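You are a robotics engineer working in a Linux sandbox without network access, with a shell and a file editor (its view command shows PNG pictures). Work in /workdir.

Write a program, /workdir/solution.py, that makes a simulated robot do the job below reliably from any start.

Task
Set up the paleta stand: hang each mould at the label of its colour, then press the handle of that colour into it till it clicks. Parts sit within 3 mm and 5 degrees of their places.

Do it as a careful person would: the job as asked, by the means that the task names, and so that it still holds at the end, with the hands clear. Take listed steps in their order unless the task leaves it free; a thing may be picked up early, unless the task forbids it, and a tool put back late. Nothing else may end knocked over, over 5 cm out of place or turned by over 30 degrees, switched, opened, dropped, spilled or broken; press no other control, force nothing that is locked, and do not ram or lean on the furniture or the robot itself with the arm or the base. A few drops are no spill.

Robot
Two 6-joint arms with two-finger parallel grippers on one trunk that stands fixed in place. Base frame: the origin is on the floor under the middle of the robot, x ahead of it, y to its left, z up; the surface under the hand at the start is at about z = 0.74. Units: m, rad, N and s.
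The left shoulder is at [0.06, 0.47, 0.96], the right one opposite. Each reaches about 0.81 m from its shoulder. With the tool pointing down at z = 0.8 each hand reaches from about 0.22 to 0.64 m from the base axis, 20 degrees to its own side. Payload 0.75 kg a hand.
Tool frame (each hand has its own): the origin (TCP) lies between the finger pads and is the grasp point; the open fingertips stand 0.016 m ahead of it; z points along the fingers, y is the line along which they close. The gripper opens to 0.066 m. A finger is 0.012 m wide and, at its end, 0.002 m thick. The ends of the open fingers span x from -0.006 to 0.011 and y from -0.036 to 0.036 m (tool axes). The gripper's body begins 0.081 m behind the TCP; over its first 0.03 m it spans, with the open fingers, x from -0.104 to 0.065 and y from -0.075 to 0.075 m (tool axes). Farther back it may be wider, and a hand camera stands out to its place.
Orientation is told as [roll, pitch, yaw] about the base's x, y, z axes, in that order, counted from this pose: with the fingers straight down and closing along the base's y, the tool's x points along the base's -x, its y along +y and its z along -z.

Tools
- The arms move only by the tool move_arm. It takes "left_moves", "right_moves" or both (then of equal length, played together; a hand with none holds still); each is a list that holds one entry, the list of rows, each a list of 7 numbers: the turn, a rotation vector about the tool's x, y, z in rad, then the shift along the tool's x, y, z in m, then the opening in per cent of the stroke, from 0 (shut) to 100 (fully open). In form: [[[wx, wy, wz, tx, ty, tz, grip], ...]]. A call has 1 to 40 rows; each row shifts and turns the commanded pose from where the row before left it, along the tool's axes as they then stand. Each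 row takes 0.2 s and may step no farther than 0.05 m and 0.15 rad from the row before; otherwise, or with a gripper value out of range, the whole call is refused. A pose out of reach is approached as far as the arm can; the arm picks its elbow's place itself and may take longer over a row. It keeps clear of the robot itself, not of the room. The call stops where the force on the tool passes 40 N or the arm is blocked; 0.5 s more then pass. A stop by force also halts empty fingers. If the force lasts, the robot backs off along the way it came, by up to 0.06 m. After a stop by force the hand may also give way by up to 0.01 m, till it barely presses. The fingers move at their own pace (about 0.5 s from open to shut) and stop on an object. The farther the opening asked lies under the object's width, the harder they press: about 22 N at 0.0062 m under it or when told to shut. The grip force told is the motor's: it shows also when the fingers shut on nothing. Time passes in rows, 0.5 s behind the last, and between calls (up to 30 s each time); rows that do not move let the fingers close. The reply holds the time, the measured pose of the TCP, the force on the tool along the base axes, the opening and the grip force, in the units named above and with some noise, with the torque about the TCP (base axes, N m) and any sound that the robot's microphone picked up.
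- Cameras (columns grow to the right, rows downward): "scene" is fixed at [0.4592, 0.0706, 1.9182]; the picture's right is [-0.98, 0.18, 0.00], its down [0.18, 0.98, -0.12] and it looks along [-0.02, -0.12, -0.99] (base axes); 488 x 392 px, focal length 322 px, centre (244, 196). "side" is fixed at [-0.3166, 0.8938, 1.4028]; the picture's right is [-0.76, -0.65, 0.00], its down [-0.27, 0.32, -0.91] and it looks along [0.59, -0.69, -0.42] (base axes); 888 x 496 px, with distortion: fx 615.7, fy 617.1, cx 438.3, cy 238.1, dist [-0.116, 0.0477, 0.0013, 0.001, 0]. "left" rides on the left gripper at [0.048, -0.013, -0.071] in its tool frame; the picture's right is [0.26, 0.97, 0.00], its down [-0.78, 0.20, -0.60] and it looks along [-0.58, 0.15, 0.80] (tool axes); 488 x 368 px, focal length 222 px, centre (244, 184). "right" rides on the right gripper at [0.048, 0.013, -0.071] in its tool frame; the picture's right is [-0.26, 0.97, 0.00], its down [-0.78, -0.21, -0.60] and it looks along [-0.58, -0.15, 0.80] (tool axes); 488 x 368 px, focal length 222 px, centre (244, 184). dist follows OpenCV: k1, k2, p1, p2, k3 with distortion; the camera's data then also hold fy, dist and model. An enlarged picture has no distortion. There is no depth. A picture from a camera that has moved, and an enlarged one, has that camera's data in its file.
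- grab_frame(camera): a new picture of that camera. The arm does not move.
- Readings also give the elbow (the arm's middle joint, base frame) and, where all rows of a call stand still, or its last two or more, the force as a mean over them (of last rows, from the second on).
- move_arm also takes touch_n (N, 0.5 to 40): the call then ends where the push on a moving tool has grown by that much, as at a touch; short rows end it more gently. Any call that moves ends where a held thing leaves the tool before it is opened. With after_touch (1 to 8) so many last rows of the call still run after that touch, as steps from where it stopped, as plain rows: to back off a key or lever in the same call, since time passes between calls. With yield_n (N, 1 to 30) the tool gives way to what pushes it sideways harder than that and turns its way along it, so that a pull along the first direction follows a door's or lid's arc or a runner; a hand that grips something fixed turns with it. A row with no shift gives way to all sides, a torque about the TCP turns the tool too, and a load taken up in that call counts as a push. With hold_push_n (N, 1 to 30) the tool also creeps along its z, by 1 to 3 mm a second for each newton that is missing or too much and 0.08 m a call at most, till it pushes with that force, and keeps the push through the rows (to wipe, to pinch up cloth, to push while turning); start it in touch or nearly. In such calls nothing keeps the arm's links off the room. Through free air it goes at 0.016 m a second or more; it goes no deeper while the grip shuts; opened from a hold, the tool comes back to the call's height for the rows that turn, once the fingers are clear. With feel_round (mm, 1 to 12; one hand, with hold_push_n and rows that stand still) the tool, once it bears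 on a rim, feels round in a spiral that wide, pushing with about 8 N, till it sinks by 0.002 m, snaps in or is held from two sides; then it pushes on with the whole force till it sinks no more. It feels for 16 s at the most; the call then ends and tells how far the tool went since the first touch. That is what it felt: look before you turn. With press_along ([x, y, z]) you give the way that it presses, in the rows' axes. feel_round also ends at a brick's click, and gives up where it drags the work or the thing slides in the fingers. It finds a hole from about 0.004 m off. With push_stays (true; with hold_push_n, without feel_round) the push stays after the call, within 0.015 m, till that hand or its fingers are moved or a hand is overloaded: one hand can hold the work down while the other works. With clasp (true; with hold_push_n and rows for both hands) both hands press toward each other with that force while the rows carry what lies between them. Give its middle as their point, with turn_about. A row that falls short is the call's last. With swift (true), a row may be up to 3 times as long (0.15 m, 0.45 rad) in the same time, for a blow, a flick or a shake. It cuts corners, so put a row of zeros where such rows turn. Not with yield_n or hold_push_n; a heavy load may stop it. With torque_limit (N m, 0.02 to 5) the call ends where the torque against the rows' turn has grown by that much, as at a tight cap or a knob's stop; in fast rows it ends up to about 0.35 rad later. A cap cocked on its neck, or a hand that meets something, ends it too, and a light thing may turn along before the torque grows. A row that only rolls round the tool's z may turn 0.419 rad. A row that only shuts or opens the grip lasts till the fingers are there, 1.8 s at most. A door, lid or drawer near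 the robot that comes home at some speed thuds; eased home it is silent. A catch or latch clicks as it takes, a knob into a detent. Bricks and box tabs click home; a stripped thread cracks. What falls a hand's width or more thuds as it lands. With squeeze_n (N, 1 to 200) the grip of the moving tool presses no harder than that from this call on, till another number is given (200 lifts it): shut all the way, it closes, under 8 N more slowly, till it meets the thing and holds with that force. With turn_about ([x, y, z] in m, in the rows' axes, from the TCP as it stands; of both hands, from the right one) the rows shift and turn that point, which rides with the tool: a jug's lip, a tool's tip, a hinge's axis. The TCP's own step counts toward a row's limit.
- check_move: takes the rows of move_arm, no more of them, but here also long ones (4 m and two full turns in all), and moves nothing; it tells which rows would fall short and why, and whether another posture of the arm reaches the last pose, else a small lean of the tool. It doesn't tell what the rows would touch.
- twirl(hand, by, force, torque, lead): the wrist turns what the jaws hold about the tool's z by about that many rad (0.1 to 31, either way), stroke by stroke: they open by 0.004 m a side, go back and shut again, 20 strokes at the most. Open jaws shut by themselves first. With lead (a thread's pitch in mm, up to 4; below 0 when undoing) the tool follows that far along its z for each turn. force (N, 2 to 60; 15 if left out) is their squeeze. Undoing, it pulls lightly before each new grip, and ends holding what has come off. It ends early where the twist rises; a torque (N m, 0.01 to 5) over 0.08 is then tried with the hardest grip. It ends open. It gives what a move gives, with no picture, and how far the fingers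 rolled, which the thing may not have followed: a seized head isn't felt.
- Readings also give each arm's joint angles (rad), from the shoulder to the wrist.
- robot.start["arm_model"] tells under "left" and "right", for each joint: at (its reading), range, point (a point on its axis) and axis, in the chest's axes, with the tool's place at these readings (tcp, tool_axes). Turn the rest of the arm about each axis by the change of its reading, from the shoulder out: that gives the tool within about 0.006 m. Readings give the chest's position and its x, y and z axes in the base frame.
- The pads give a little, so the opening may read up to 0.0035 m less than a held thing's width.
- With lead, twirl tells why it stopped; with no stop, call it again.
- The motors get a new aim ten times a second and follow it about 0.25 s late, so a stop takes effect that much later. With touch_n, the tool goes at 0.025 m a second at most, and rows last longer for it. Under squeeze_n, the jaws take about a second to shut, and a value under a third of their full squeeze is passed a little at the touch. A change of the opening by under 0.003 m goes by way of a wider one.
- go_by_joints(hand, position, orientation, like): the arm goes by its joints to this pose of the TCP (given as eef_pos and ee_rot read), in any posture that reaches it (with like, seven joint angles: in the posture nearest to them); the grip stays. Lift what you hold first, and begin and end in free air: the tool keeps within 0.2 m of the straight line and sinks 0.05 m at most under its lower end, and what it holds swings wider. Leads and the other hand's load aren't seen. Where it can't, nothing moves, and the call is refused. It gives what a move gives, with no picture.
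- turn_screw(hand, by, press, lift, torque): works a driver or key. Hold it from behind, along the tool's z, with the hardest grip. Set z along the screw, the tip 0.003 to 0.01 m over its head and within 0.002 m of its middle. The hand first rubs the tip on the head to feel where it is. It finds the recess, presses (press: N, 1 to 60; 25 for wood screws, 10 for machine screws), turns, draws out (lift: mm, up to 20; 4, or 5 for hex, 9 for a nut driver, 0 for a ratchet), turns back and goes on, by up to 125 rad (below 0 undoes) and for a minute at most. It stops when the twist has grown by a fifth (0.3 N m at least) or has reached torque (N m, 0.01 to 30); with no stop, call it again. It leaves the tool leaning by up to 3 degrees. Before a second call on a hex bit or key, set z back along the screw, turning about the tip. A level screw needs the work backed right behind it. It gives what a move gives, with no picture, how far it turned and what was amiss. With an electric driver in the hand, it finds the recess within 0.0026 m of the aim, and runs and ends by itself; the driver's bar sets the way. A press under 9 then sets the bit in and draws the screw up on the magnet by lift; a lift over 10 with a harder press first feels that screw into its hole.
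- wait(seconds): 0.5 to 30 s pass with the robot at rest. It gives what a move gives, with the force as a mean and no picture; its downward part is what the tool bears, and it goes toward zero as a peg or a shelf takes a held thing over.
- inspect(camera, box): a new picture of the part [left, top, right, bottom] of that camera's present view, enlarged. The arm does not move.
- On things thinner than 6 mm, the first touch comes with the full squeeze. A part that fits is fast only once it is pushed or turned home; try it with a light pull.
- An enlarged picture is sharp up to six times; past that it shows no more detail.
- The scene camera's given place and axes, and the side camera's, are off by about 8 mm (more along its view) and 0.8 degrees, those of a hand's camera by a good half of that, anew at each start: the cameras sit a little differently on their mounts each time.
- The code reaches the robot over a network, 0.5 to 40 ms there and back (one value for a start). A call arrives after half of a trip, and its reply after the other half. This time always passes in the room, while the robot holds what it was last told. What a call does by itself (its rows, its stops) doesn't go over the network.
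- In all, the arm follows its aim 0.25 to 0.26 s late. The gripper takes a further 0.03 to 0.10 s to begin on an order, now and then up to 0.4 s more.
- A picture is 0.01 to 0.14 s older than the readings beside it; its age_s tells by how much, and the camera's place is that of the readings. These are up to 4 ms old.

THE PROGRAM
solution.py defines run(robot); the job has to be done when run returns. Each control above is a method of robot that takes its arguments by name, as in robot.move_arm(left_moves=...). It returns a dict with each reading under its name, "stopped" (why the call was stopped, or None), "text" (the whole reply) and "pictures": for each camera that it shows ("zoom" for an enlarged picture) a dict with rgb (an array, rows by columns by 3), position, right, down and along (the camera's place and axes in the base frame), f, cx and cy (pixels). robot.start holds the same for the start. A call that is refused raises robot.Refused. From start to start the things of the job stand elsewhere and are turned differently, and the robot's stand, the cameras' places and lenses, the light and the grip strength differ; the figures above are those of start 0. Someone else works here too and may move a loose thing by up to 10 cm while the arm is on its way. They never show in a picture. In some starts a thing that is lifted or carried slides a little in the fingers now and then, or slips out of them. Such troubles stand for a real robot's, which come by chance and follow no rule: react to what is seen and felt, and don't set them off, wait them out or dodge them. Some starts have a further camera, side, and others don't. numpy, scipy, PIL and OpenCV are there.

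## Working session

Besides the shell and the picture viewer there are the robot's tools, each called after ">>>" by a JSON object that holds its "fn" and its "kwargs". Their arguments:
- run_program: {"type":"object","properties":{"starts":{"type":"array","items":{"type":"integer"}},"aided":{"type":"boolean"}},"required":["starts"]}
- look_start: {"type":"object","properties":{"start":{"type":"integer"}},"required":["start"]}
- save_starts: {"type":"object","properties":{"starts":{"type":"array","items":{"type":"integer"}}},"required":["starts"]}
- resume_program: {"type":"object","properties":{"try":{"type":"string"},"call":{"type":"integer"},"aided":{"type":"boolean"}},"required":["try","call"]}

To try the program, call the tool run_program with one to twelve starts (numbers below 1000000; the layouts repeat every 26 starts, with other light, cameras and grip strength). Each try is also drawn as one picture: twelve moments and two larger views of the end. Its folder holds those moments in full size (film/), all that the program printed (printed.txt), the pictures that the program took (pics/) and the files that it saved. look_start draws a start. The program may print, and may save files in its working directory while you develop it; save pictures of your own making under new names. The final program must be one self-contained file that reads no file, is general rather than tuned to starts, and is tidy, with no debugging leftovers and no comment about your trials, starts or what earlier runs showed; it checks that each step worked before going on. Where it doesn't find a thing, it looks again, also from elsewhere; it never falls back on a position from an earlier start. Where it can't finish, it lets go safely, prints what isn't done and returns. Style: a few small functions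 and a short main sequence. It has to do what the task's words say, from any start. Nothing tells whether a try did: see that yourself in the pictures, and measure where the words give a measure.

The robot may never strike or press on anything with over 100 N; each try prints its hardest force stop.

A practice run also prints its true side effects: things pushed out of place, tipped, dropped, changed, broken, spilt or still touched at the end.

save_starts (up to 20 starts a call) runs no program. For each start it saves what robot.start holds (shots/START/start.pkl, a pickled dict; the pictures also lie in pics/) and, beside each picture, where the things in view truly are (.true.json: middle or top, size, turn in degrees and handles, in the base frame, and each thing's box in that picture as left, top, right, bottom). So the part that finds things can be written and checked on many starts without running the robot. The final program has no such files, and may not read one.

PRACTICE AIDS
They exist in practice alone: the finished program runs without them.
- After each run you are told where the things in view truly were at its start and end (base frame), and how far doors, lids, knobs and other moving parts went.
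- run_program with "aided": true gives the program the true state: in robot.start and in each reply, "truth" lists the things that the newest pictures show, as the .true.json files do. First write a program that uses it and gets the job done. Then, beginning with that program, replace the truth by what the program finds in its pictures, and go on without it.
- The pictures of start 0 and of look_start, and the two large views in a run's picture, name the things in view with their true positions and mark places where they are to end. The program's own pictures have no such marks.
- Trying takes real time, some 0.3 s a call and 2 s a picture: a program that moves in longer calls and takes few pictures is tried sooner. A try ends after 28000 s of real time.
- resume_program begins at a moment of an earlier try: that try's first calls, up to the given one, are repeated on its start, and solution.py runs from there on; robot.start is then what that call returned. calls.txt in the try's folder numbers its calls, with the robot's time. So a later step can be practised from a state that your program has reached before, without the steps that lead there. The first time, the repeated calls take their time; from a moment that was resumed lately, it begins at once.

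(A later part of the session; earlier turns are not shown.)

View /workdir/tmp/a.png

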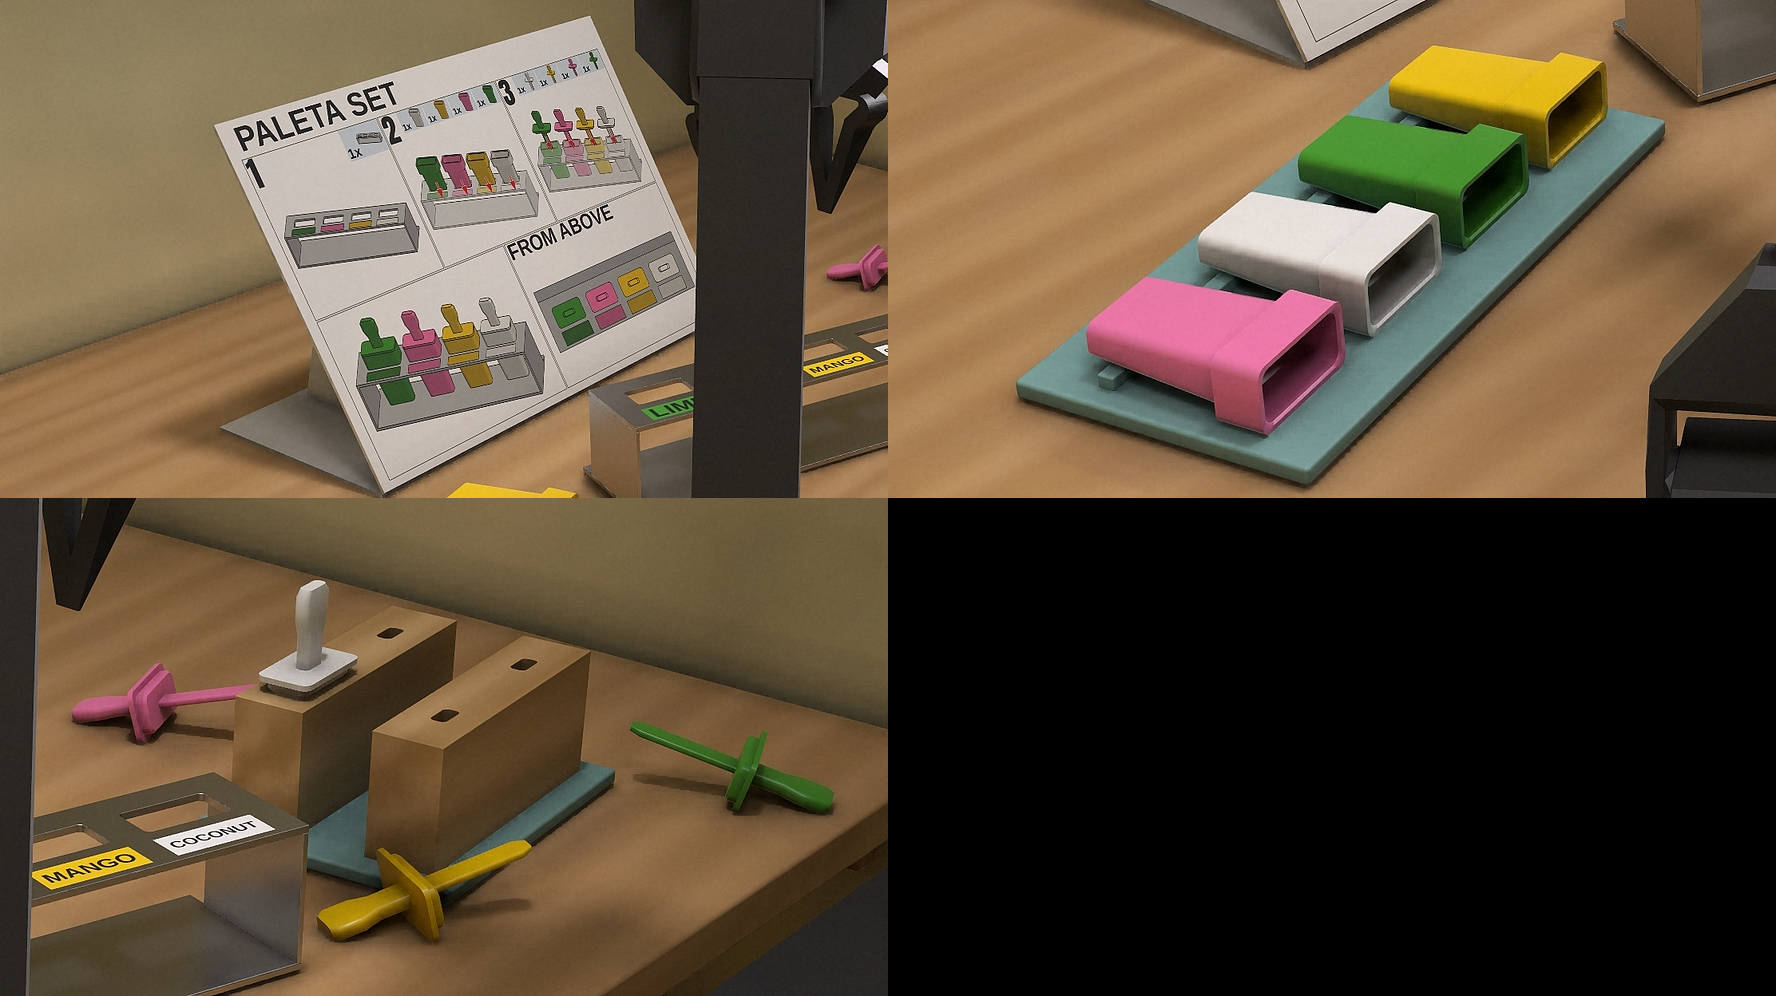

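View /workdir/tmp/b.png

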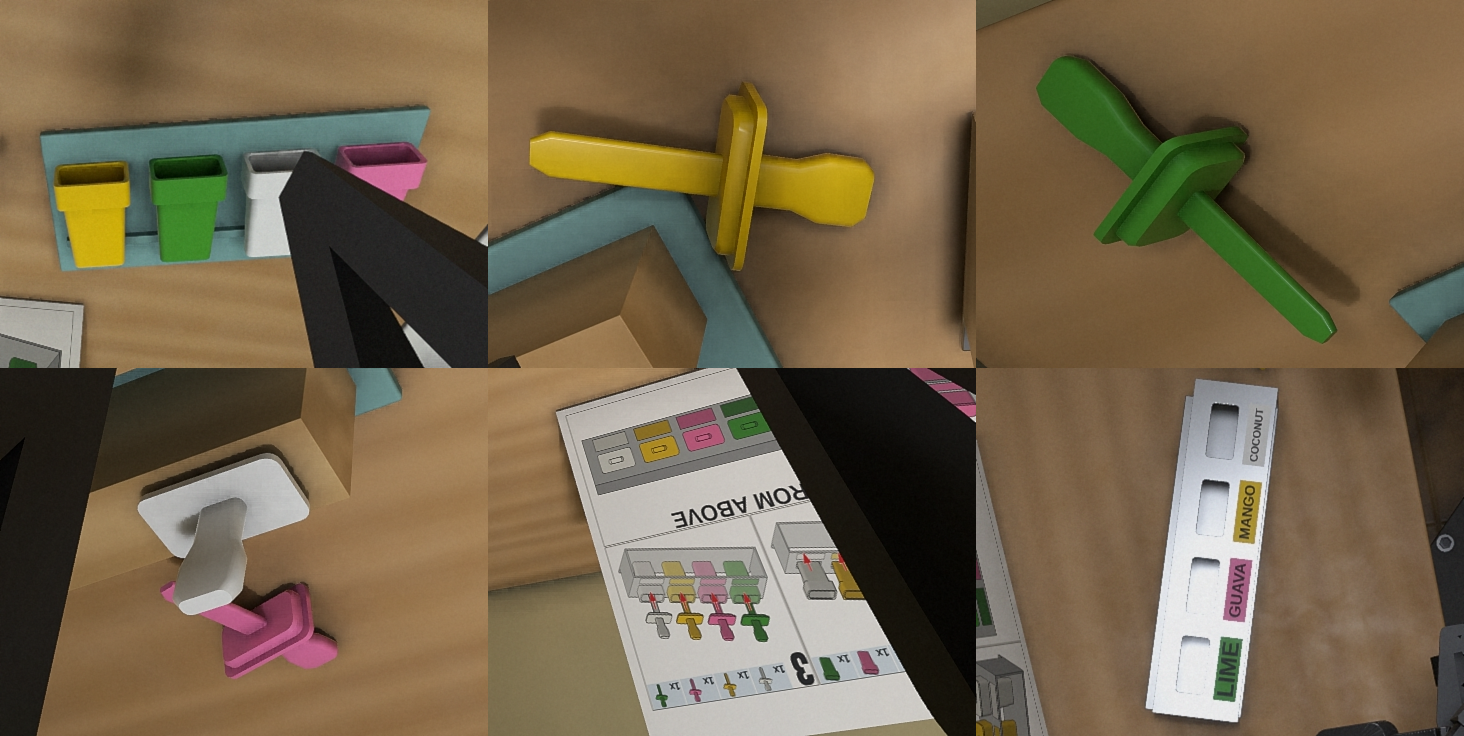

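```bash
cd /workdir
cat > dev/k0.py <<'EOF'
import numpy as np, pickle, time, cv2
from scipy.spatial.transform import Rotation as Rot
SHOULDER={'left':np.array([.06,.47,.96]),'right':np.array([.06,-.47,.96])}
UPPER,KINK,FORE,HAND=.3059,.1974,.3,.1997
R0=np.diag([-1.,1,-1])
def rot(v): return Rot.from_rotvec(v).as_matrix()
def logr(R): return Rot.from_matrix(R).as_rotvec()
def T(R=np.eye(3),p=(0,0,0)):
    M=np.eye(4);M[:3,:3]=R;M[:3,3]=p;return M
def Rz(a): return rot([0,0,a])
def Ry(a): return rot([0,a,0])
def Rx(a): return rot([a,0,0])
def fk(h,q):
    A=Rz(q[0]); e=SHOULDER[h]+A@Ry(q[1]+KINK)@[0,0,UPPER]
    F=A@Ry(q[1]+q[2]); w=e+F[:,2]*FORE
    R=F@Rz(q[3])@Ry(q[4])@Rz(q[5])
    return T(R,w+R[:,2]*HAND)
def ik(h,M):
    w=M[:3,3]-M[:3,2]*HAND-SHOULDER[h]
    q1=np.arctan2(w[1],w[0]); r=np.hypot(w[0],w[1]); d=np.linalg.norm(w)
    c=(d*d-UPPER**2-FORE**2)/(2*UPPER*FORE)
    if abs(c)>1: return None
    b=np.arccos(c); a=np.arctan2(r,w[2])-np.arctan2(FORE*np.sin(b),UPPER+FORE*c)
    q2=a-KINK;q3=b+KINK
    W=(Rz(q1)@Ry(q2+q3)).T@M[:3,:3]
    q=np.array([q1,q2,q3,np.arctan2(W[1,2],W[0,2]),np.arccos(W[2,2]),np.arctan2(W[2,1],-W[2,0])])
    if q2>1.2 or abs(q[3])>3 or abs(q[5])>3 or q[4]>2.15: return None
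    return q
def pose(r,h): return T(Rot.from_euler('xyz',r[h+'_ee_rot']).as_matrix()@R0,r[h+'_eef_pos'])
def joints(r,h):
    q=np.array(r[h+'_joint angles'])[[0,1,3,4,5,6]]
    return q*([-1,1,1,-1,1,-1] if h=='left' else 1)
def tool(p,pitch=0,yaw=0,roll=0):
    return T(Rz(np.radians(yaw))@Ry(-np.radians(pitch))@R0@Rz(np.radians(roll)),p)
class Arm:
    def __init__(s,robot,h):
        s.robot=robot;s.h=h;s.cmd=pose(robot.start,h);s.r=robot.start;s.grip=100
    def rows(s,poses,**kw):
        rows=[]
        for M in poses:
            D=np.linalg.inv(s.cmd)@M; rows.append([*map(float,logr(D[:3,:3])),*map(float,D[:3,3]),s.grip]); s.cmd=M
        for i in range(0,len(rows),40):
            s.r=s.robot.move_arm(**{s.h+'_moves':[rows[i:i+40]]},**kw)
            if s.r['stopped']: print('STOP',s.r['stopped']); s.cmd=pose(s.r,s.h); break
        return s.r
    def line(s,M,step=.03,**kw):
        A=s.cmd; w=logr(A[:3,:3].T@M[:3,:3]); d=M[:3,3]-A[:3,3]
        n=int(max(np.linalg.norm(w)/.12,np.linalg.norm(d)/step))+1
        return s.rows([T(A[:3,:3]@rot(w*t),A[:3,3]+d*t) for t in np.arange(1,n+1)/n],**kw)
    def go(s,M):
        a=ik(s.h,s.cmd);b=ik(s.h,M)
        if b is None: print('no ik');return None
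        n=1
        while True:
            P=[fk(s.h,a+(b-a)*t) for t in np.arange(n+1)/n]
            if all(np.linalg.norm(x[:3,3]-y[:3,3])<.04 and np.linalg.norm(logr(x[:3,:3].T@y[:3,:3]))<.14 for x,y in zip(P,P[1:])): break
            n+=1
        return s.rows(P[1:])
    def err(s):
        M=pose(s.r,s.h); return np.round((M[:3,3]-s.cmd[:3,3])*1000,1),np.round(np.degrees(logr(M[:3,:3]@s.cmd[:3,:3].T)),1)
EOF
cat > dev/e1.py <<'EOF'
def run(robot):
    L=Arm(robot,'left');R=Arm(robot,'right')
    log=[]
    def snap(a,tag,zoom=None):
        p=robot.grab_frame(camera=a.h)['pictures'][a.h]
        log.append(dict(tag=tag,hand=a.h,pic=p,r={k:v for k,v in a.r.items() if k not in('pictures',)},cmd=a.cmd))
    for a in (L,R):
        print(a.h,joints(a.r,a.h),ik(a.h,a.cmd),fk(a.h,joints(a.r,a.h))[:3,3]-a.cmd[:3,3])
    for i in range(3):
        L.rows([L.cmd]); print('still',L.err(),L.r['time_s'])
    for d in ([0,0,.002],[0,0,.002],[0,0,.002],[0,0,.002],[0,0,-.002],[0,0,-.002],[0,0,-.002],[0,0,-.002],[0,0,-.002],[.002,0,0],[.002,0,0],[.002,0,0],[.002,0,0],[0,.002,0],[0,.002,0],[0,.002,0],[0,.002,0]):
        L.line(T(p=d)@L.cmd); print(d,L.err(),L.r['left_eef_pos'],L.r['left_ft_force'])
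    R.go(tool([.3,-.5,1.1]))
    t=time.time()
    for i,(p,pi,ya,ro) in enumerate([([.42,.05,.92],0,-17,0),([.42,.0,.9],30,-17,0),([.47,.0,.91],45,-17,0),([.47,.0,.92],45,-17,170),([.47,-.03,.92],50,-40,170),([.47,.0,.92],45,-17,90),([.47,.0,.92],45,-17,-90),([.40,.0,.92],0,-17,-100),([.40,.0,.92],0,-17,90),
          ([.45,.25,.9],0,17,0),([.45,.25,.86],0,17,0),([.5,.3,.86],0,17,0),([.45,.22,.84],45,17,0),([.47,.225,.81],45,17,0),([.46,.29,.81],45,17,0),([.45,.3,.9],45,17,0),([.48,.4,.86],30,-70,0),([.48,.4,.86],30,-70,90),([.5,.27,.86],20,0,170),([.3,.5,1.1],0,0,0)]):
        if L.go(tool(p,pi,ya,ro)) is None: continue
        print(i,L.err(),np.round(joints(L.r,'left')-ik('left',L.cmd),3),np.round(ik('left',L.cmd),2),L.r['left_ft_force'],L.r['time_s'],round(time.time()-t,1)); snap(L,i)
    for i,(p,pi,ya,ro) in enumerate([([.33,-.53,.86],0,0,0),([.35,-.53,.82],0,0,0),([.35,-.53,.82],0,0,90),([.35,-.53,.82],0,0,-90),([.35,-.53,.82],0,0,160),([.35,-.53,.86],30,0,0),([.45,-.4,.95],0,0,0),([.47,-.36,.92],30,0,0),([.5,-.36,.92],30,0,160),([.62,-.42,.92],20,0,160),([.65,-.41,.84],20,0,160),([.6,-.42,.95],20,0,0),
          ([.44,-.15,.92],0,-17,0),([.44,-.12,.9],30,-17,0),([.47,-.1,.91],45,-17,0),([.47,-.1,.92],45,-17,160),([.47,-.1,.92],45,30,160),([.47,-.1,.92],45,-17,90),([.47,-.1,.92],45,17,-90),([.40,-.15,.92],0,-17,-100),([.40,-.15,.92],0,-17,90),([.3,-.5,1.1],0,0,0)]):
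        if R.go(tool(p,pi,ya,ro)) is None: continue
        print(i,R.err(),np.round(joints(R.r,'right')-ik('right',R.cmd),3),np.round(ik('right',R.cmd),2),R.r['right_ft_force'],R.r['time_s'],round(time.time()-t,1)); snap(R,i)
    for g in (100,75,50,25,0):
        R.grip=g;R.rows([R.cmd]);snap(R,'g%d'%g);print(R.r['right_opening'],R.r['right_finger_force'])
    log.append(dict(tag='scene',pic=robot.grab_frame(camera='scene')['pictures']['scene']))
    pickle.dump(log,open('log.pkl','wb'))
EOF
cat dev/k0.py dev/e1.py > solution.py
```

```text
(no output)
```

>>> {"fn": "run_program", "kwargs": {"starts": [0], "aided": true}}

```text
start 0: the program ran to its end; ended at 161 s after 116 calls; force stops 0; side effects: none; picture: runs/005_start0/film.png
truly, at the start (base frame, m): paleta stand middle [0.503, -0.073, 0.779], turned -107.0 degrees; green paleta mould middle [0.528, 0.238, 0.765], turned -73.0 degrees; pink paleta mould middle [0.486, 0.376, 0.765], turned -73.0 degrees; yellow paleta mould middle [0.55, 0.169, 0.765], turned -73.0 degrees; white paleta mould middle [0.507, 0.307, 0.765], turned -73.0 degrees; green paleta handle middle [0.367, -0.535, 0.758], turned 112.0 degrees; pink paleta handle middle [0.652, -0.406, 0.758], turned -71.0 degrees; yellow paleta handle middle [0.405, -0.293, 0.758], turned -31.0 degrees; white paleta handle middle [0.521, -0.351, 0.816], turned -85.0 degrees; handle holder middle [0.485, -0.4, 0.78], turned -85.0 degrees; mould board middle [0.518, 0.273, 0.748], turned -73.0 degrees
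truly, at the end (base frame, m): paleta stand middle [0.503, -0.073, 0.779], turned -107.0 degrees; green paleta mould middle [0.528, 0.238, 0.765], turned -73.0 degrees; pink paleta mould middle [0.486, 0.376, 0.765], turned -73.0 degrees; yellow paleta mould middle [0.55, 0.169, 0.765], turned -73.0 degrees; white paleta mould middle [0.507, 0.307, 0.765], turned -73.0 degrees; green paleta handle middle [0.367, -0.535, 0.758], turned 112.0 degrees; pink paleta handle middle [0.652, -0.406, 0.758], turned -71.0 degrees; yellow paleta handle middle [0.405, -0.293, 0.758], turned -31.0 degrees; white paleta handle middle [0.521, -0.351, 0.816], turned -85.0 degrees; handle holder middle [0.485, -0.4, 0.78], turned -85.0 degrees; folded blue t-shirt middle [0.543, 0.648, 0.771], turned -89.0 degrees; folded blue t-shirt middle [0.547, 0.641, 0.75], turned -91.0 degrees
017 -0.007 -0.017] [ 0.18  0.18  1.72 -0.    1.25  0.18] [-8.7, -1.4, -1.8] 105.8 72.0
7 (array([-0. , -0.4, -8.4]), array([-0.1,  1.6, -0.2])) [-0.004  0.026 -0.01   0.023  0.011 -0.02 ] [ 0.34  0.06  2.09 -0.34  0.52  0.6 ] [9.7, 2.6, -1.6] 107.3 74.3
8 (array([-2.6,  1.5,  1.1]), array([0.8, 0. , 0. ])) [ 0.001 -0.008  0.007  0.018 -0.005 -0.008] [ 0.31  0.14  1.98 -0.3   0.54 -2.96] [-7.5, -1.2, -0.5] 112.8 77.7
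9 (array([-2.2,  3.3, -0.1]), array([0.5, 0.2, 0.6])) [ 0.002 -0.003  0.005  0.014  0.    -0.013] [ 0.1   0.54  1.3  -0.04  0.96  2.91] [-10.5, -0.6, -0.7] 123.2 84.5
10 (array([-2.9,  2.4,  0.1]), array([0.7, 0.8, 0. ])) [ 0.    -0.003  0.003  0.018  0.008 -0.01 ] [ 0.11  0.74  1.21 -0.05  0.84  2.94] [-12.8, -1.2, 1.1] 124.3 86.1
11 (array([  1.5,   2.7, -16.6]), array([ 0.5,  1.8, -0. ])) [ 0.     0.039 -0.015  0.013  0.007 -0.003] [ 0.11  0.44  1.36 -0.04  0.99  0.12] [13.3, 0.7, -0.8] 129.1 89.1
12 (array([ 2.1, -2.1,  1.6]), array([ 0.1, -0.3,  0.5])) [-0.005 -0.003  0.    -0.002 -0.004 -0.016] [ 0.7   0.53  1.26 -0.    1.34  1.  ] [-9.2, -7.6, -1.4] 131.4 91.1
13 (array([-0.2, -0.1, -5.1]), array([-0.3,  0.9, -0.1])) [-0.004  0.015 -0.011  0.015  0.006 -0.012] [ 0.93  0.51  1.47 -0.57  1.05  1.49] [4.0, 6.1, 0.9] 132.9 92.6
14 (array([-1.1, -0.9,  1.8]), array([0.4, 0.3, 0.1])) [-0.    -0.007  0.006  0.01  -0.004 -0.006] [ 0.98  0.61  1.38 -0.88  1.08  1.68] [-6.2, -9.8, 1.0] 134.0 93.7
15 (array([-0.8, -1.2, -5.1]), array([-0.5,  0.3, -0.2])) [ 0.002  0.009  0.002 -0.001  0.002  0.003] [ 0.98  0.59  1.37 -0.87  1.1  -1.83] [-2.4, -6.2, -1.6] 139.5 97.0
16 (array([ -0.3,   1.1, -12.9]), array([-1.2,  1. , -0.2])) [ 0.003  0.03  -0.012  0.005  0.01  -0.004] [ 0.81  0.36  1.77 -0.69  0.32 -2.63] [6.8, 8.7, -3.9] 141.4 99.1
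no ik
18 (array([-0.5, -1.4,  2.5]), array([0.1, 0.2, 0.3])) [-0.003 -0.007  0.004  0.011 -0.005 -0.017] [ 0.87  0.39  1.71 -0.9   0.52 -0.31] [-5.1, -7.5, 0.8] 145.2 102.9
19 (array([0.1, 1. , 1.8]), array([-0.2, -0.6,  0.4])) [ 0.004 -0.003 -0.003 -0.01  -0.     0.001] [ 0.76  0.43  1.44 -0.    1.27 -0.69] [-8.2, -7.3, -1.6] 147.3 105.1
20 (array([-0.4,  0.7,  1.5]), array([-0. , -0.2,  0.5])) [ 0.002 -0.001 -0.005 -0.003  0.004 -0.007] [ 0.76  0.43  1.44 -0.    1.27  2.62] [-1.8, -1.8, 1.0] 152.7 110.7
21 (array([ 3.8,  0. , -2.3]), array([ 0.9,  0.2, -0.2])) [-0.01   0.017 -0.008  0.014 -0.003 -0.005] [-0.12 -0.38  1.82  0.    1.7  -0.12] [7.0, 0.3, 3.7] 156.1 114.7
0.0659 0.0
0.05 0.1
0.0331 0.0
0.0169 0.0
0.0 17.7
```

```bash
cd /workdir; head -42 runs/005_start0/printed.txt | sed 's/array//g'; cat > dev/mont.py <<'EOF'
import cv2,numpy as np
def mont(ims,cols,path,labels=None,scale=1.0):
    out=[]
    h=max(i.shape[0] for i in ims);w=max(i.shape[1] for i in ims)
    for k,im in enumerate(ims):
        c=np.zeros((h,w,3),np.uint8);c[:im.shape[0],:im.shape[1]]=im[...,::-1]
        if scale!=1:c=cv2.resize(c,None,fx=scale,fy=scale,interpolation=cv2.INTER_AREA if scale<1 else cv2.INTER_CUBIC)
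        cv2.putText(c,str(labels[k] if labels else k),(3,14),0,.5,(0,255,255),1);out.append(c)
    while len(out)%cols: out.append(out[0]*0)
    cv2.imwrite(path,np.vstack([np.hstack(out[i:i+cols]) for i in range(0,len(out),cols)]))
EOF
python3 -c "
import sys;sys.path.insert(0,'dev')
from mont import *;import pickle
L=pickle.load(open('runs/005_start0/log.pkl','rb'))
l=[x for x in L if x.get('hand')=='left']
mont([x['pic']['rgb'] for x in l],5,'tmp/a.png',[x['tag'] for x in l],.8)
l=[x for x in L if x.get('hand')=='right']
mont([x['pic']['rgb'] for x in l],5,'tmp/b.png',[x['tag'] for x in l],.8)
"
```

```text
left [-0.908  0.302  1.218 -0.     1.637 -0.906] [-9.06858031e-01  2.99004240e-01  1.22008400e+00 -1.38346958e-04
  1.63530984e+00 -9.06826065e-01] [-0.0001923 -0.0005305 -0.0007035]
right [0.693 0.066 1.576 0.    1.508 0.689] [ 6.92376105e-01  6.41131387e-02  1.57876009e+00 -6.72355303e-04
  1.50575859e+00  6.90409664e-01] [-2.62568329e-06  4.77629818e-04  1.13608120e-04]
still (([ 0. , -0.1, -0.1]), ([-0. , -0.1,  0. ])) 0.8
still (([ 0. , -0.1, -0.1]), ([-0. , -0.1,  0. ])) 1.5
still (([ 0. , -0.1, -0.1]), ([-0. , -0.1,  0. ])) 2.2
[0, 0, 0.002] (([-0.1,  0. , -2.1]), ([0., 0., 0.])) [0.3327, 0.1213, 1.0447] [-3.3, 3.4, -3.5]
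[0, 0, 0.002] (([-0.8,  0.6, -3.1]), ([ 0.2,  0.1, -0. ])) [0.332, 0.1219, 1.0457] [-3.5, 4.6, -4.4]
[0, 0, 0.002] (([-0.2,  0.1, -1.2]), ([ 0.1,  0.1, -0. ])) [0.3326, 0.1214, 1.0496] [-4.3, 6.9, -4.1]
[0, 0, 0.002] (([-0.4,  0.5, -2. ]), ([ 0.1,  0.1, -0. ])) [0.3324, 0.1218, 1.0508] [-5.2, 5.7, -3.8]
[0, 0, -0.002] (([-0.4,  0.4,  0.1]), ([ 0.1,  0.1, -0. ])) [0.3324, 0.1217, 1.0509] [0.2, -0.1, 0.6]
[0, 0, -0.002] (([ 0.3, -0.6,  1.8]), ([-0.2, -0.2,  0. ])) [0.3331, 0.1207, 1.0506] [2.5, -3.7, 3.7]
[0, 0, -0.002] (([ 0.5, -0.8,  1.5]), ([-0.2, -0.2,  0. ])) [0.3333, 0.1205, 1.0483] [2.9, -2.5, 4.8]
[0, 0, -0.002] (([ 0.4, -0.7,  1.2]), ([-0.2, -0.2,  0. ])) [0.3332, 0.1206, 1.046] [3.5, -4.1, 3.4]
[0, 0, -0.002] (([ 0.6, -0.7,  1. ]), ([-0.2, -0.2,  0. ])) [0.3334, 0.1206, 1.0438] [3.5, -4.0, 3.5]
[0.002, 0, 0] (([-0.9, -0.6,  0.9]), ([-0.2, -0.2,  0. ])) [0.3339, 0.1207, 1.0437] [2.4, -4.2, 3.1]
[0.002, 0, 0] (([-1.9,  0. ,  0.5]), ([-0.2, -0.2,  0. ])) [0.3349, 0.1213, 1.0433] [-3.9, 5.4, -4.0]
[0.002, 0, 0] (([-2.2,  0.5,  2.8]), ([-0.5, -0.3,  0. ])) [0.3366, 0.1218, 1.0456] [-6.1, 8.4, -3.9]
[0.002, 0, 0] (([-1.3,  0.5,  2.8]), ([-0.5, -0.3,  0. ])) [0.3395, 0.1218, 1.0456] [-7.2, 8.2, -4.3]
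[0, 0.002, 0] (([-0.2, -0.4,  2.7]), ([-0.5, -0.3,  0. ])) [0.3406, 0.1229, 1.0455] [1.3, -1.2, 1.7]
[0, 0.002, 0] (([ 0.4, -1.8,  2. ]), ([-0.4, -0.3,  0. ])) [0.3412, 0.1235, 1.0448] [3.6, -4.8, 2.8]
[0, 0.002, 0] (([ 0.1, -1.7, -1.4]), ([-0. ,  0.1, -0. ])) [0.3409, 0.1256, 1.0414] [4.6, -5.9, 3.0]
[0, 0.002, 0] (([ 0.7, -2.2, -2.9]), ([ 0.2,  0.2, -0. ])) [0.3415, 0.1271, 1.0399] [4.4, -6.3, 3.6]
0 (([-2.2,  1.8,  3. ]), ([0. , 0.1, 0.1])) [ 0.    -0.013  0.014 -0.002  0.     0.   ] [-0.86  0.78  0.83 -0.    1.53 -0.57] [-9.3, 10.8, -1.4] 18.2 1.3
1 (([ -0.2,   2.3, -16.9]), ([1.6, 1.2, 0.3])) [ 0.002  0.035 -0.011 -0.008  0.011  0.003] [-1.03  0.64  1.23  0.44  0.91 -0.94] [6.7, -11.1, -0.7] 19.8 2.7
2 (([ -3.3,   1. , -12.7]), ([1.3, 0.9, 0.1])) [-0.004  0.02   0.    -0.006  0.01   0.006] [-1.    0.65  1.29  0.78  0.71 -1.19] [5.8, -11.0, -1.7] 20.7 4.0
3 (([ -1.6,   1. , -18.9]), ([1.1, 1. , 0.2])) [-0.001  0.03   0.001  0.    -0.001 -0.009] [-1.    0.64  1.28  0.76  0.72  1.8 ] [5.2, -8.0, -2.4] 25.6 7.2
4 (([  0.4,  -0.2, -19.2]), ([1.7, 0.7, 0.1])) [-0.001  0.038 -0.015  0.011  0.012 -0.005] [-0.94  0.62  1.37  0.57  0.35  2.27] [6.4, -11.4, -3.2] 27.0 9.1
5 (([-0.4,  1.3, -8.1]), ([ 0.8,  0.5, -0.3])) [ 0.003  0.011  0.003 -0.004 -0.003  0.008] [-1.    0.64  1.28  0.76  0.72  0.41] [-1.9, 4.5, -2.1] 30.1 11.4
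6 (([ 0.1, -0.1, -5. ]), ([ 0.7,  0.2, -0.3])) [ 0.001  0.011 -0.004 -0.002  0.     0.01 ] [-1.    0.64  1.28  0.76  0.72 -2.73] [1.0, -1.3, -0.4] 35.3 15.1
7 (([ 1.6, -1.4,  3.4]), ([ 0.1, -0.4,  0. ])) [-0.001  0.031 -0.073  0.005  0.036  0.002] [-0.94  0.99  0.43  0.    1.72 -2.39] [-6.5, 8.2, -1.0] 37.3 17.2
8 (([ 0.5, -0.2, -8.7]), ([0.7, 0.5, 0. ])) [ 0.001  0.038 -0.045 -0.     0.024  0.002] [-0.94  0.99  0.43  0.    1.72  0.92] [-1.9, 2.7, -1.6] 42.8 21.1
9 (([-0.7, -1.9, -9.6]), ([ 0.3,  1.1, -0.4])) [-0.003  0.028 -0.008 -0.005  0.002  0.007] [-0.51  0.39  1.57  0.    1.18 -0.81] [7.9, -5.1, -1.6] 46.7 24.5
10 (([ 2.9, -2.8,  7.1]), ([-0.6, -0.3, -0.1])) [ 0.001 -0.004 -0.017 -0.009  0.012  0.007] [-0.51  0.45  1.62  0.    1.07 -0.81] [1.1, -0.5, 4.2] 47.6 25.9
11 (([-1.3, -2.2,  1. ]), ([-0.5,  0.1, -0.1])) [-0.001 -0.004  0.002 -0.01  -0.002  0.005] [-0.37  0.52  1.5  -0.    1.12 -0.67] [-9.1, 3.7, 0.2] 48.6 27.2
12 (([-0. ,  2. , -8.8]), ([0.8, 0.9, 0.5])) [ 0.004  0.024 -0.011 -0.014  0.004  0.009] [-0.85  0.45  1.95  1.19  0.77 -2.06] [4.2, -5.9, -4.6] 50.7 29.3
13 (([-2.2, -1.2,  3.7]), ([-0.3,  0.1,  0.2])) [-0.004 -0.011  0.001 -0.017  0.002  0.009] [-0.81  0.55  1.91  1.27  0.72 -2.13] [-5.0, 4.4, 2.4] 51.4 30.6
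14 (([ 0.7, -3.2, -8.2]), ([0.2, 0.9, 0.3])) [-0.004  0.03  -0.023 -0.023 -0.002  0.015] [-0.7   0.45  2.13  1.48  0.64 -2.28] [4.1, -4.5, -4.8] 52.4 31.8
15 (([ 1.8, -3.1, -5.9]), ([-0.1,  0.4, -0.1])) [-0.001  0.023 -0.011  0.002 -0.006 -0.008] [-0.69  0.17  2.14  1.16  0.7  -1.88] [7.0, -3.7, -3.1] 53.5 33.2
16 (([-1.8, -3. ,  0.7]), ([-0.3, -0. , -0.2])) [-0.004 -0.004  0.006 -0.006  0.     0.002] [ 0.06  0.33  1.93 -0.69  0.85  1.74] [-7.6, -0.1, 0.4] 57.5 36.5
17 (([ 1.5, -3. ,  1.1]), ([-0.7, -0.6, -0.7])) [-0.001  0.005 -0.006 -0.02   0.005  0.027] [ 0.06  0.33  1.93 -0.69  0.85 -2.97] [-2.3, -0.5, 1.8] 64.8 41.8
```

View /workdir/tmp/a.png

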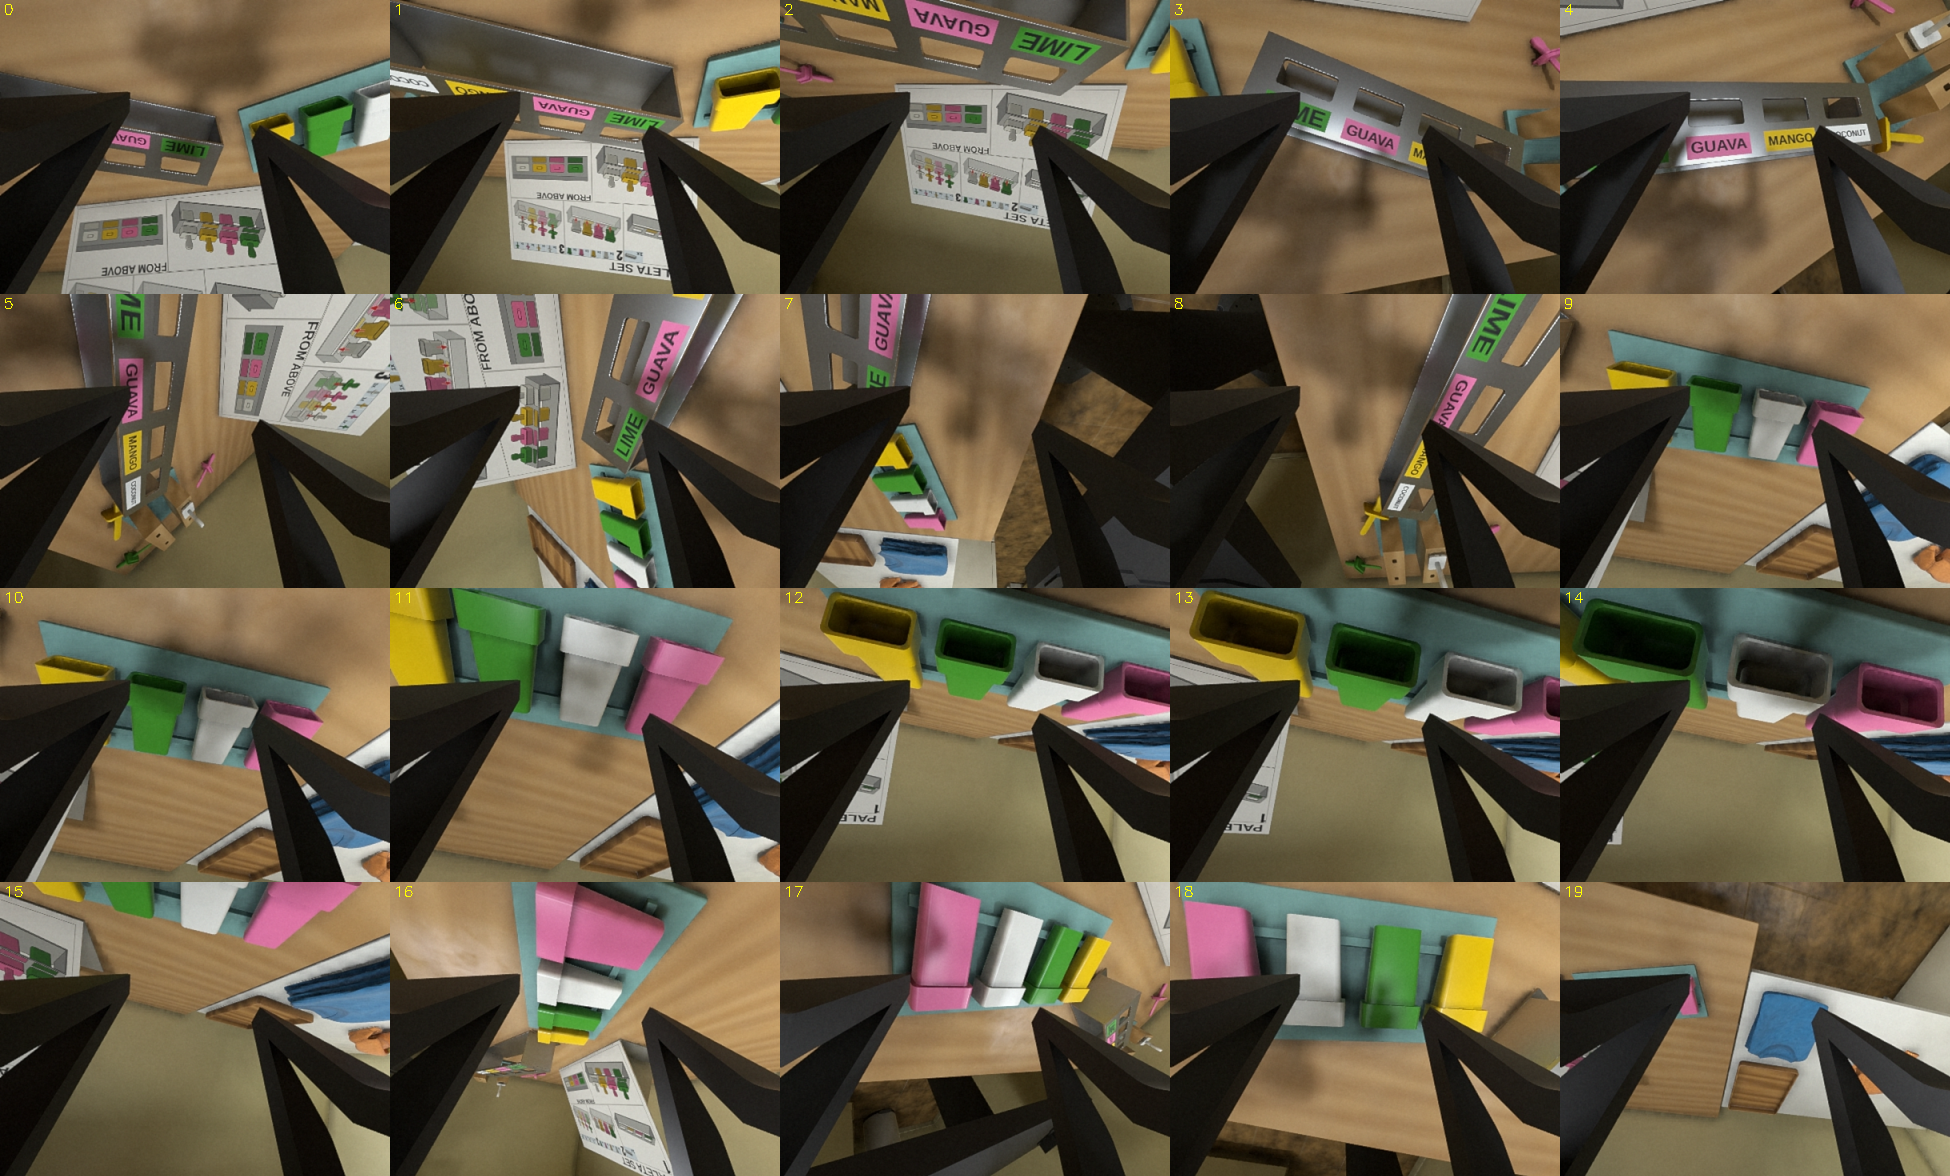

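View /workdir/tmp/b.png

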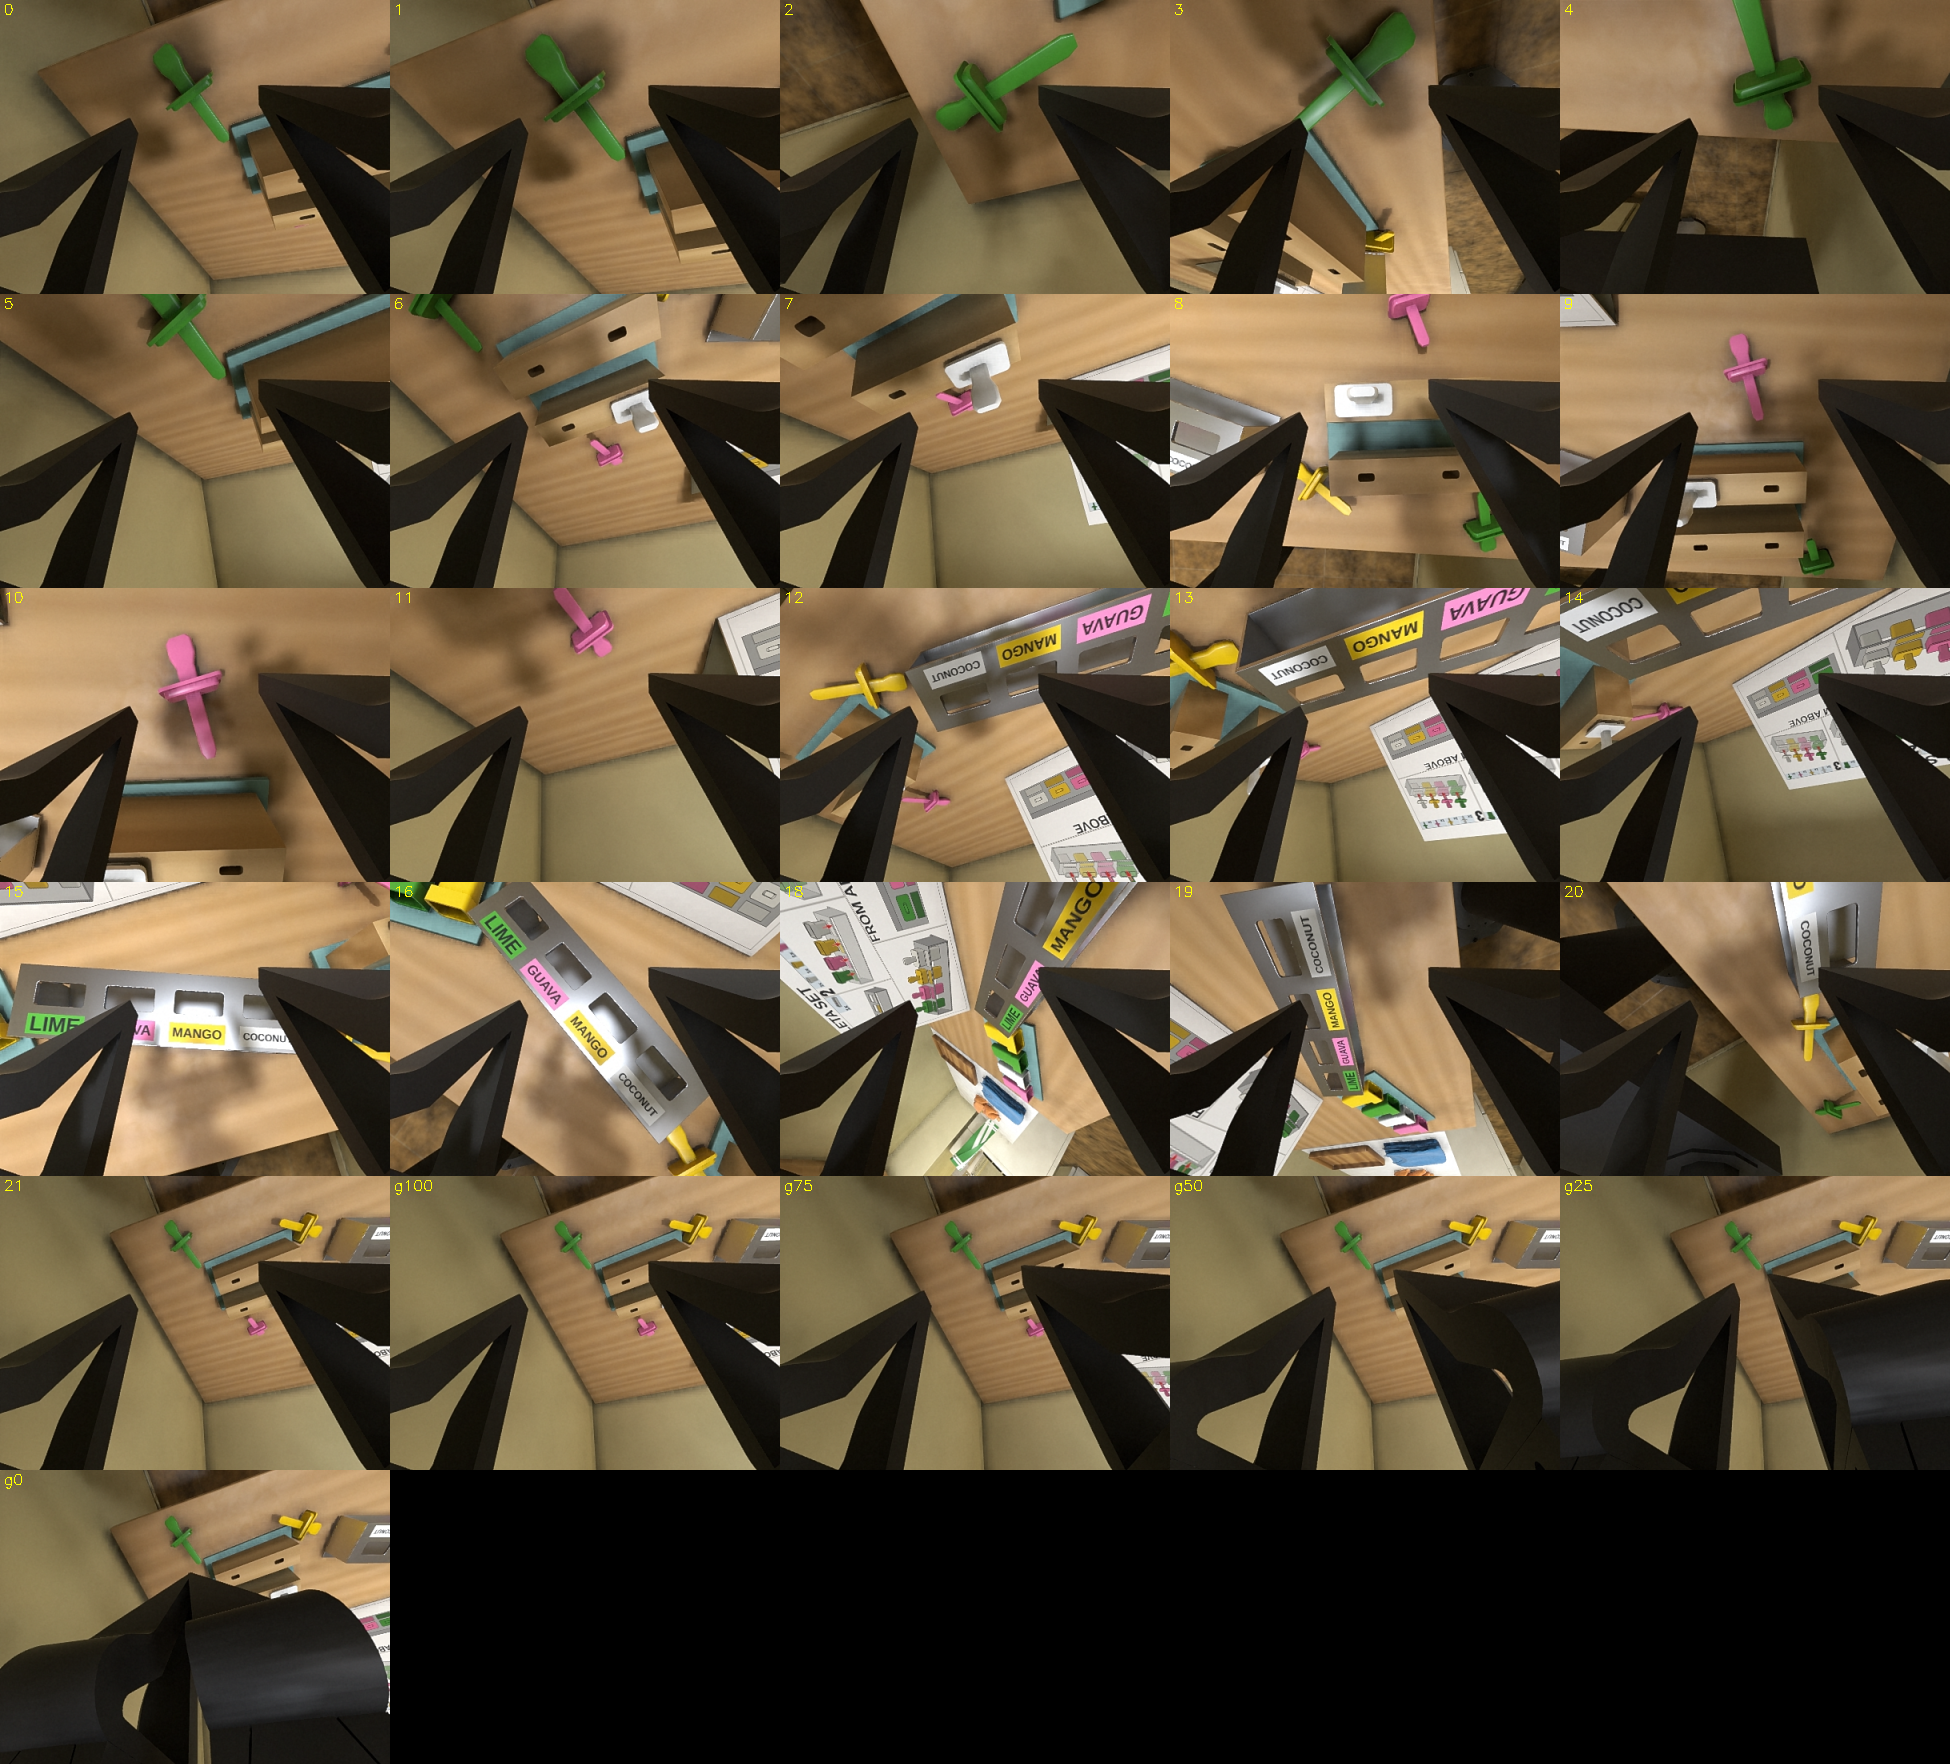

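```bash
cd /workdir; python3 -c "
import sys;sys.path.insert(0,'dev')
from mont import *;import pickle
L=pickle.load(open('runs/005_start0/log.pkl','rb'))
l=[x for x in L if x.get('hand')=='right' and x['tag']==16][0]
im=cv2.resize(l['pic']['rgb'][...,::-1],None,fx=3,fy=3,interpolation=cv2.INTER_CUBIC)
cv2.imwrite('tmp/a.png',im)
im=cv2.imread('runs/004_start0/pics/009_zoom.png')
cv2.imwrite('tmp/b.png',cv2.resize(im[:,120:360],None,fx=3,fy=3,interpolation=cv2.INTER_CUBIC))
import json
p=json.load(open('runs/004_start0/pics/009_zoom.json'))
# rectify onto the plane of the top plate
from k0 import *
M=T(Rz(np.radians(-107)),[.503,-.073,.818])
xs,ys=np.meshgrid(np.arange(-.18,.18,.00025),np.arange(.08,-.08,-.00025))
P=np.stack([xs,ys,0*xs],-1)@M[:3,:3].T+M[:3,3]-p['position']
z=P@p['along'];u=P@p['right']/z*p['f']+p['cx']-.5;v=P@p['down']/z*p['f']+p['cy']-.5
cv2.imwrite('tmp/b.png',cv2.remap(im,u.astype('f4'),v.astype('f4'),cv2.INTER_CUBIC))
"
```

```text
(no output)
```

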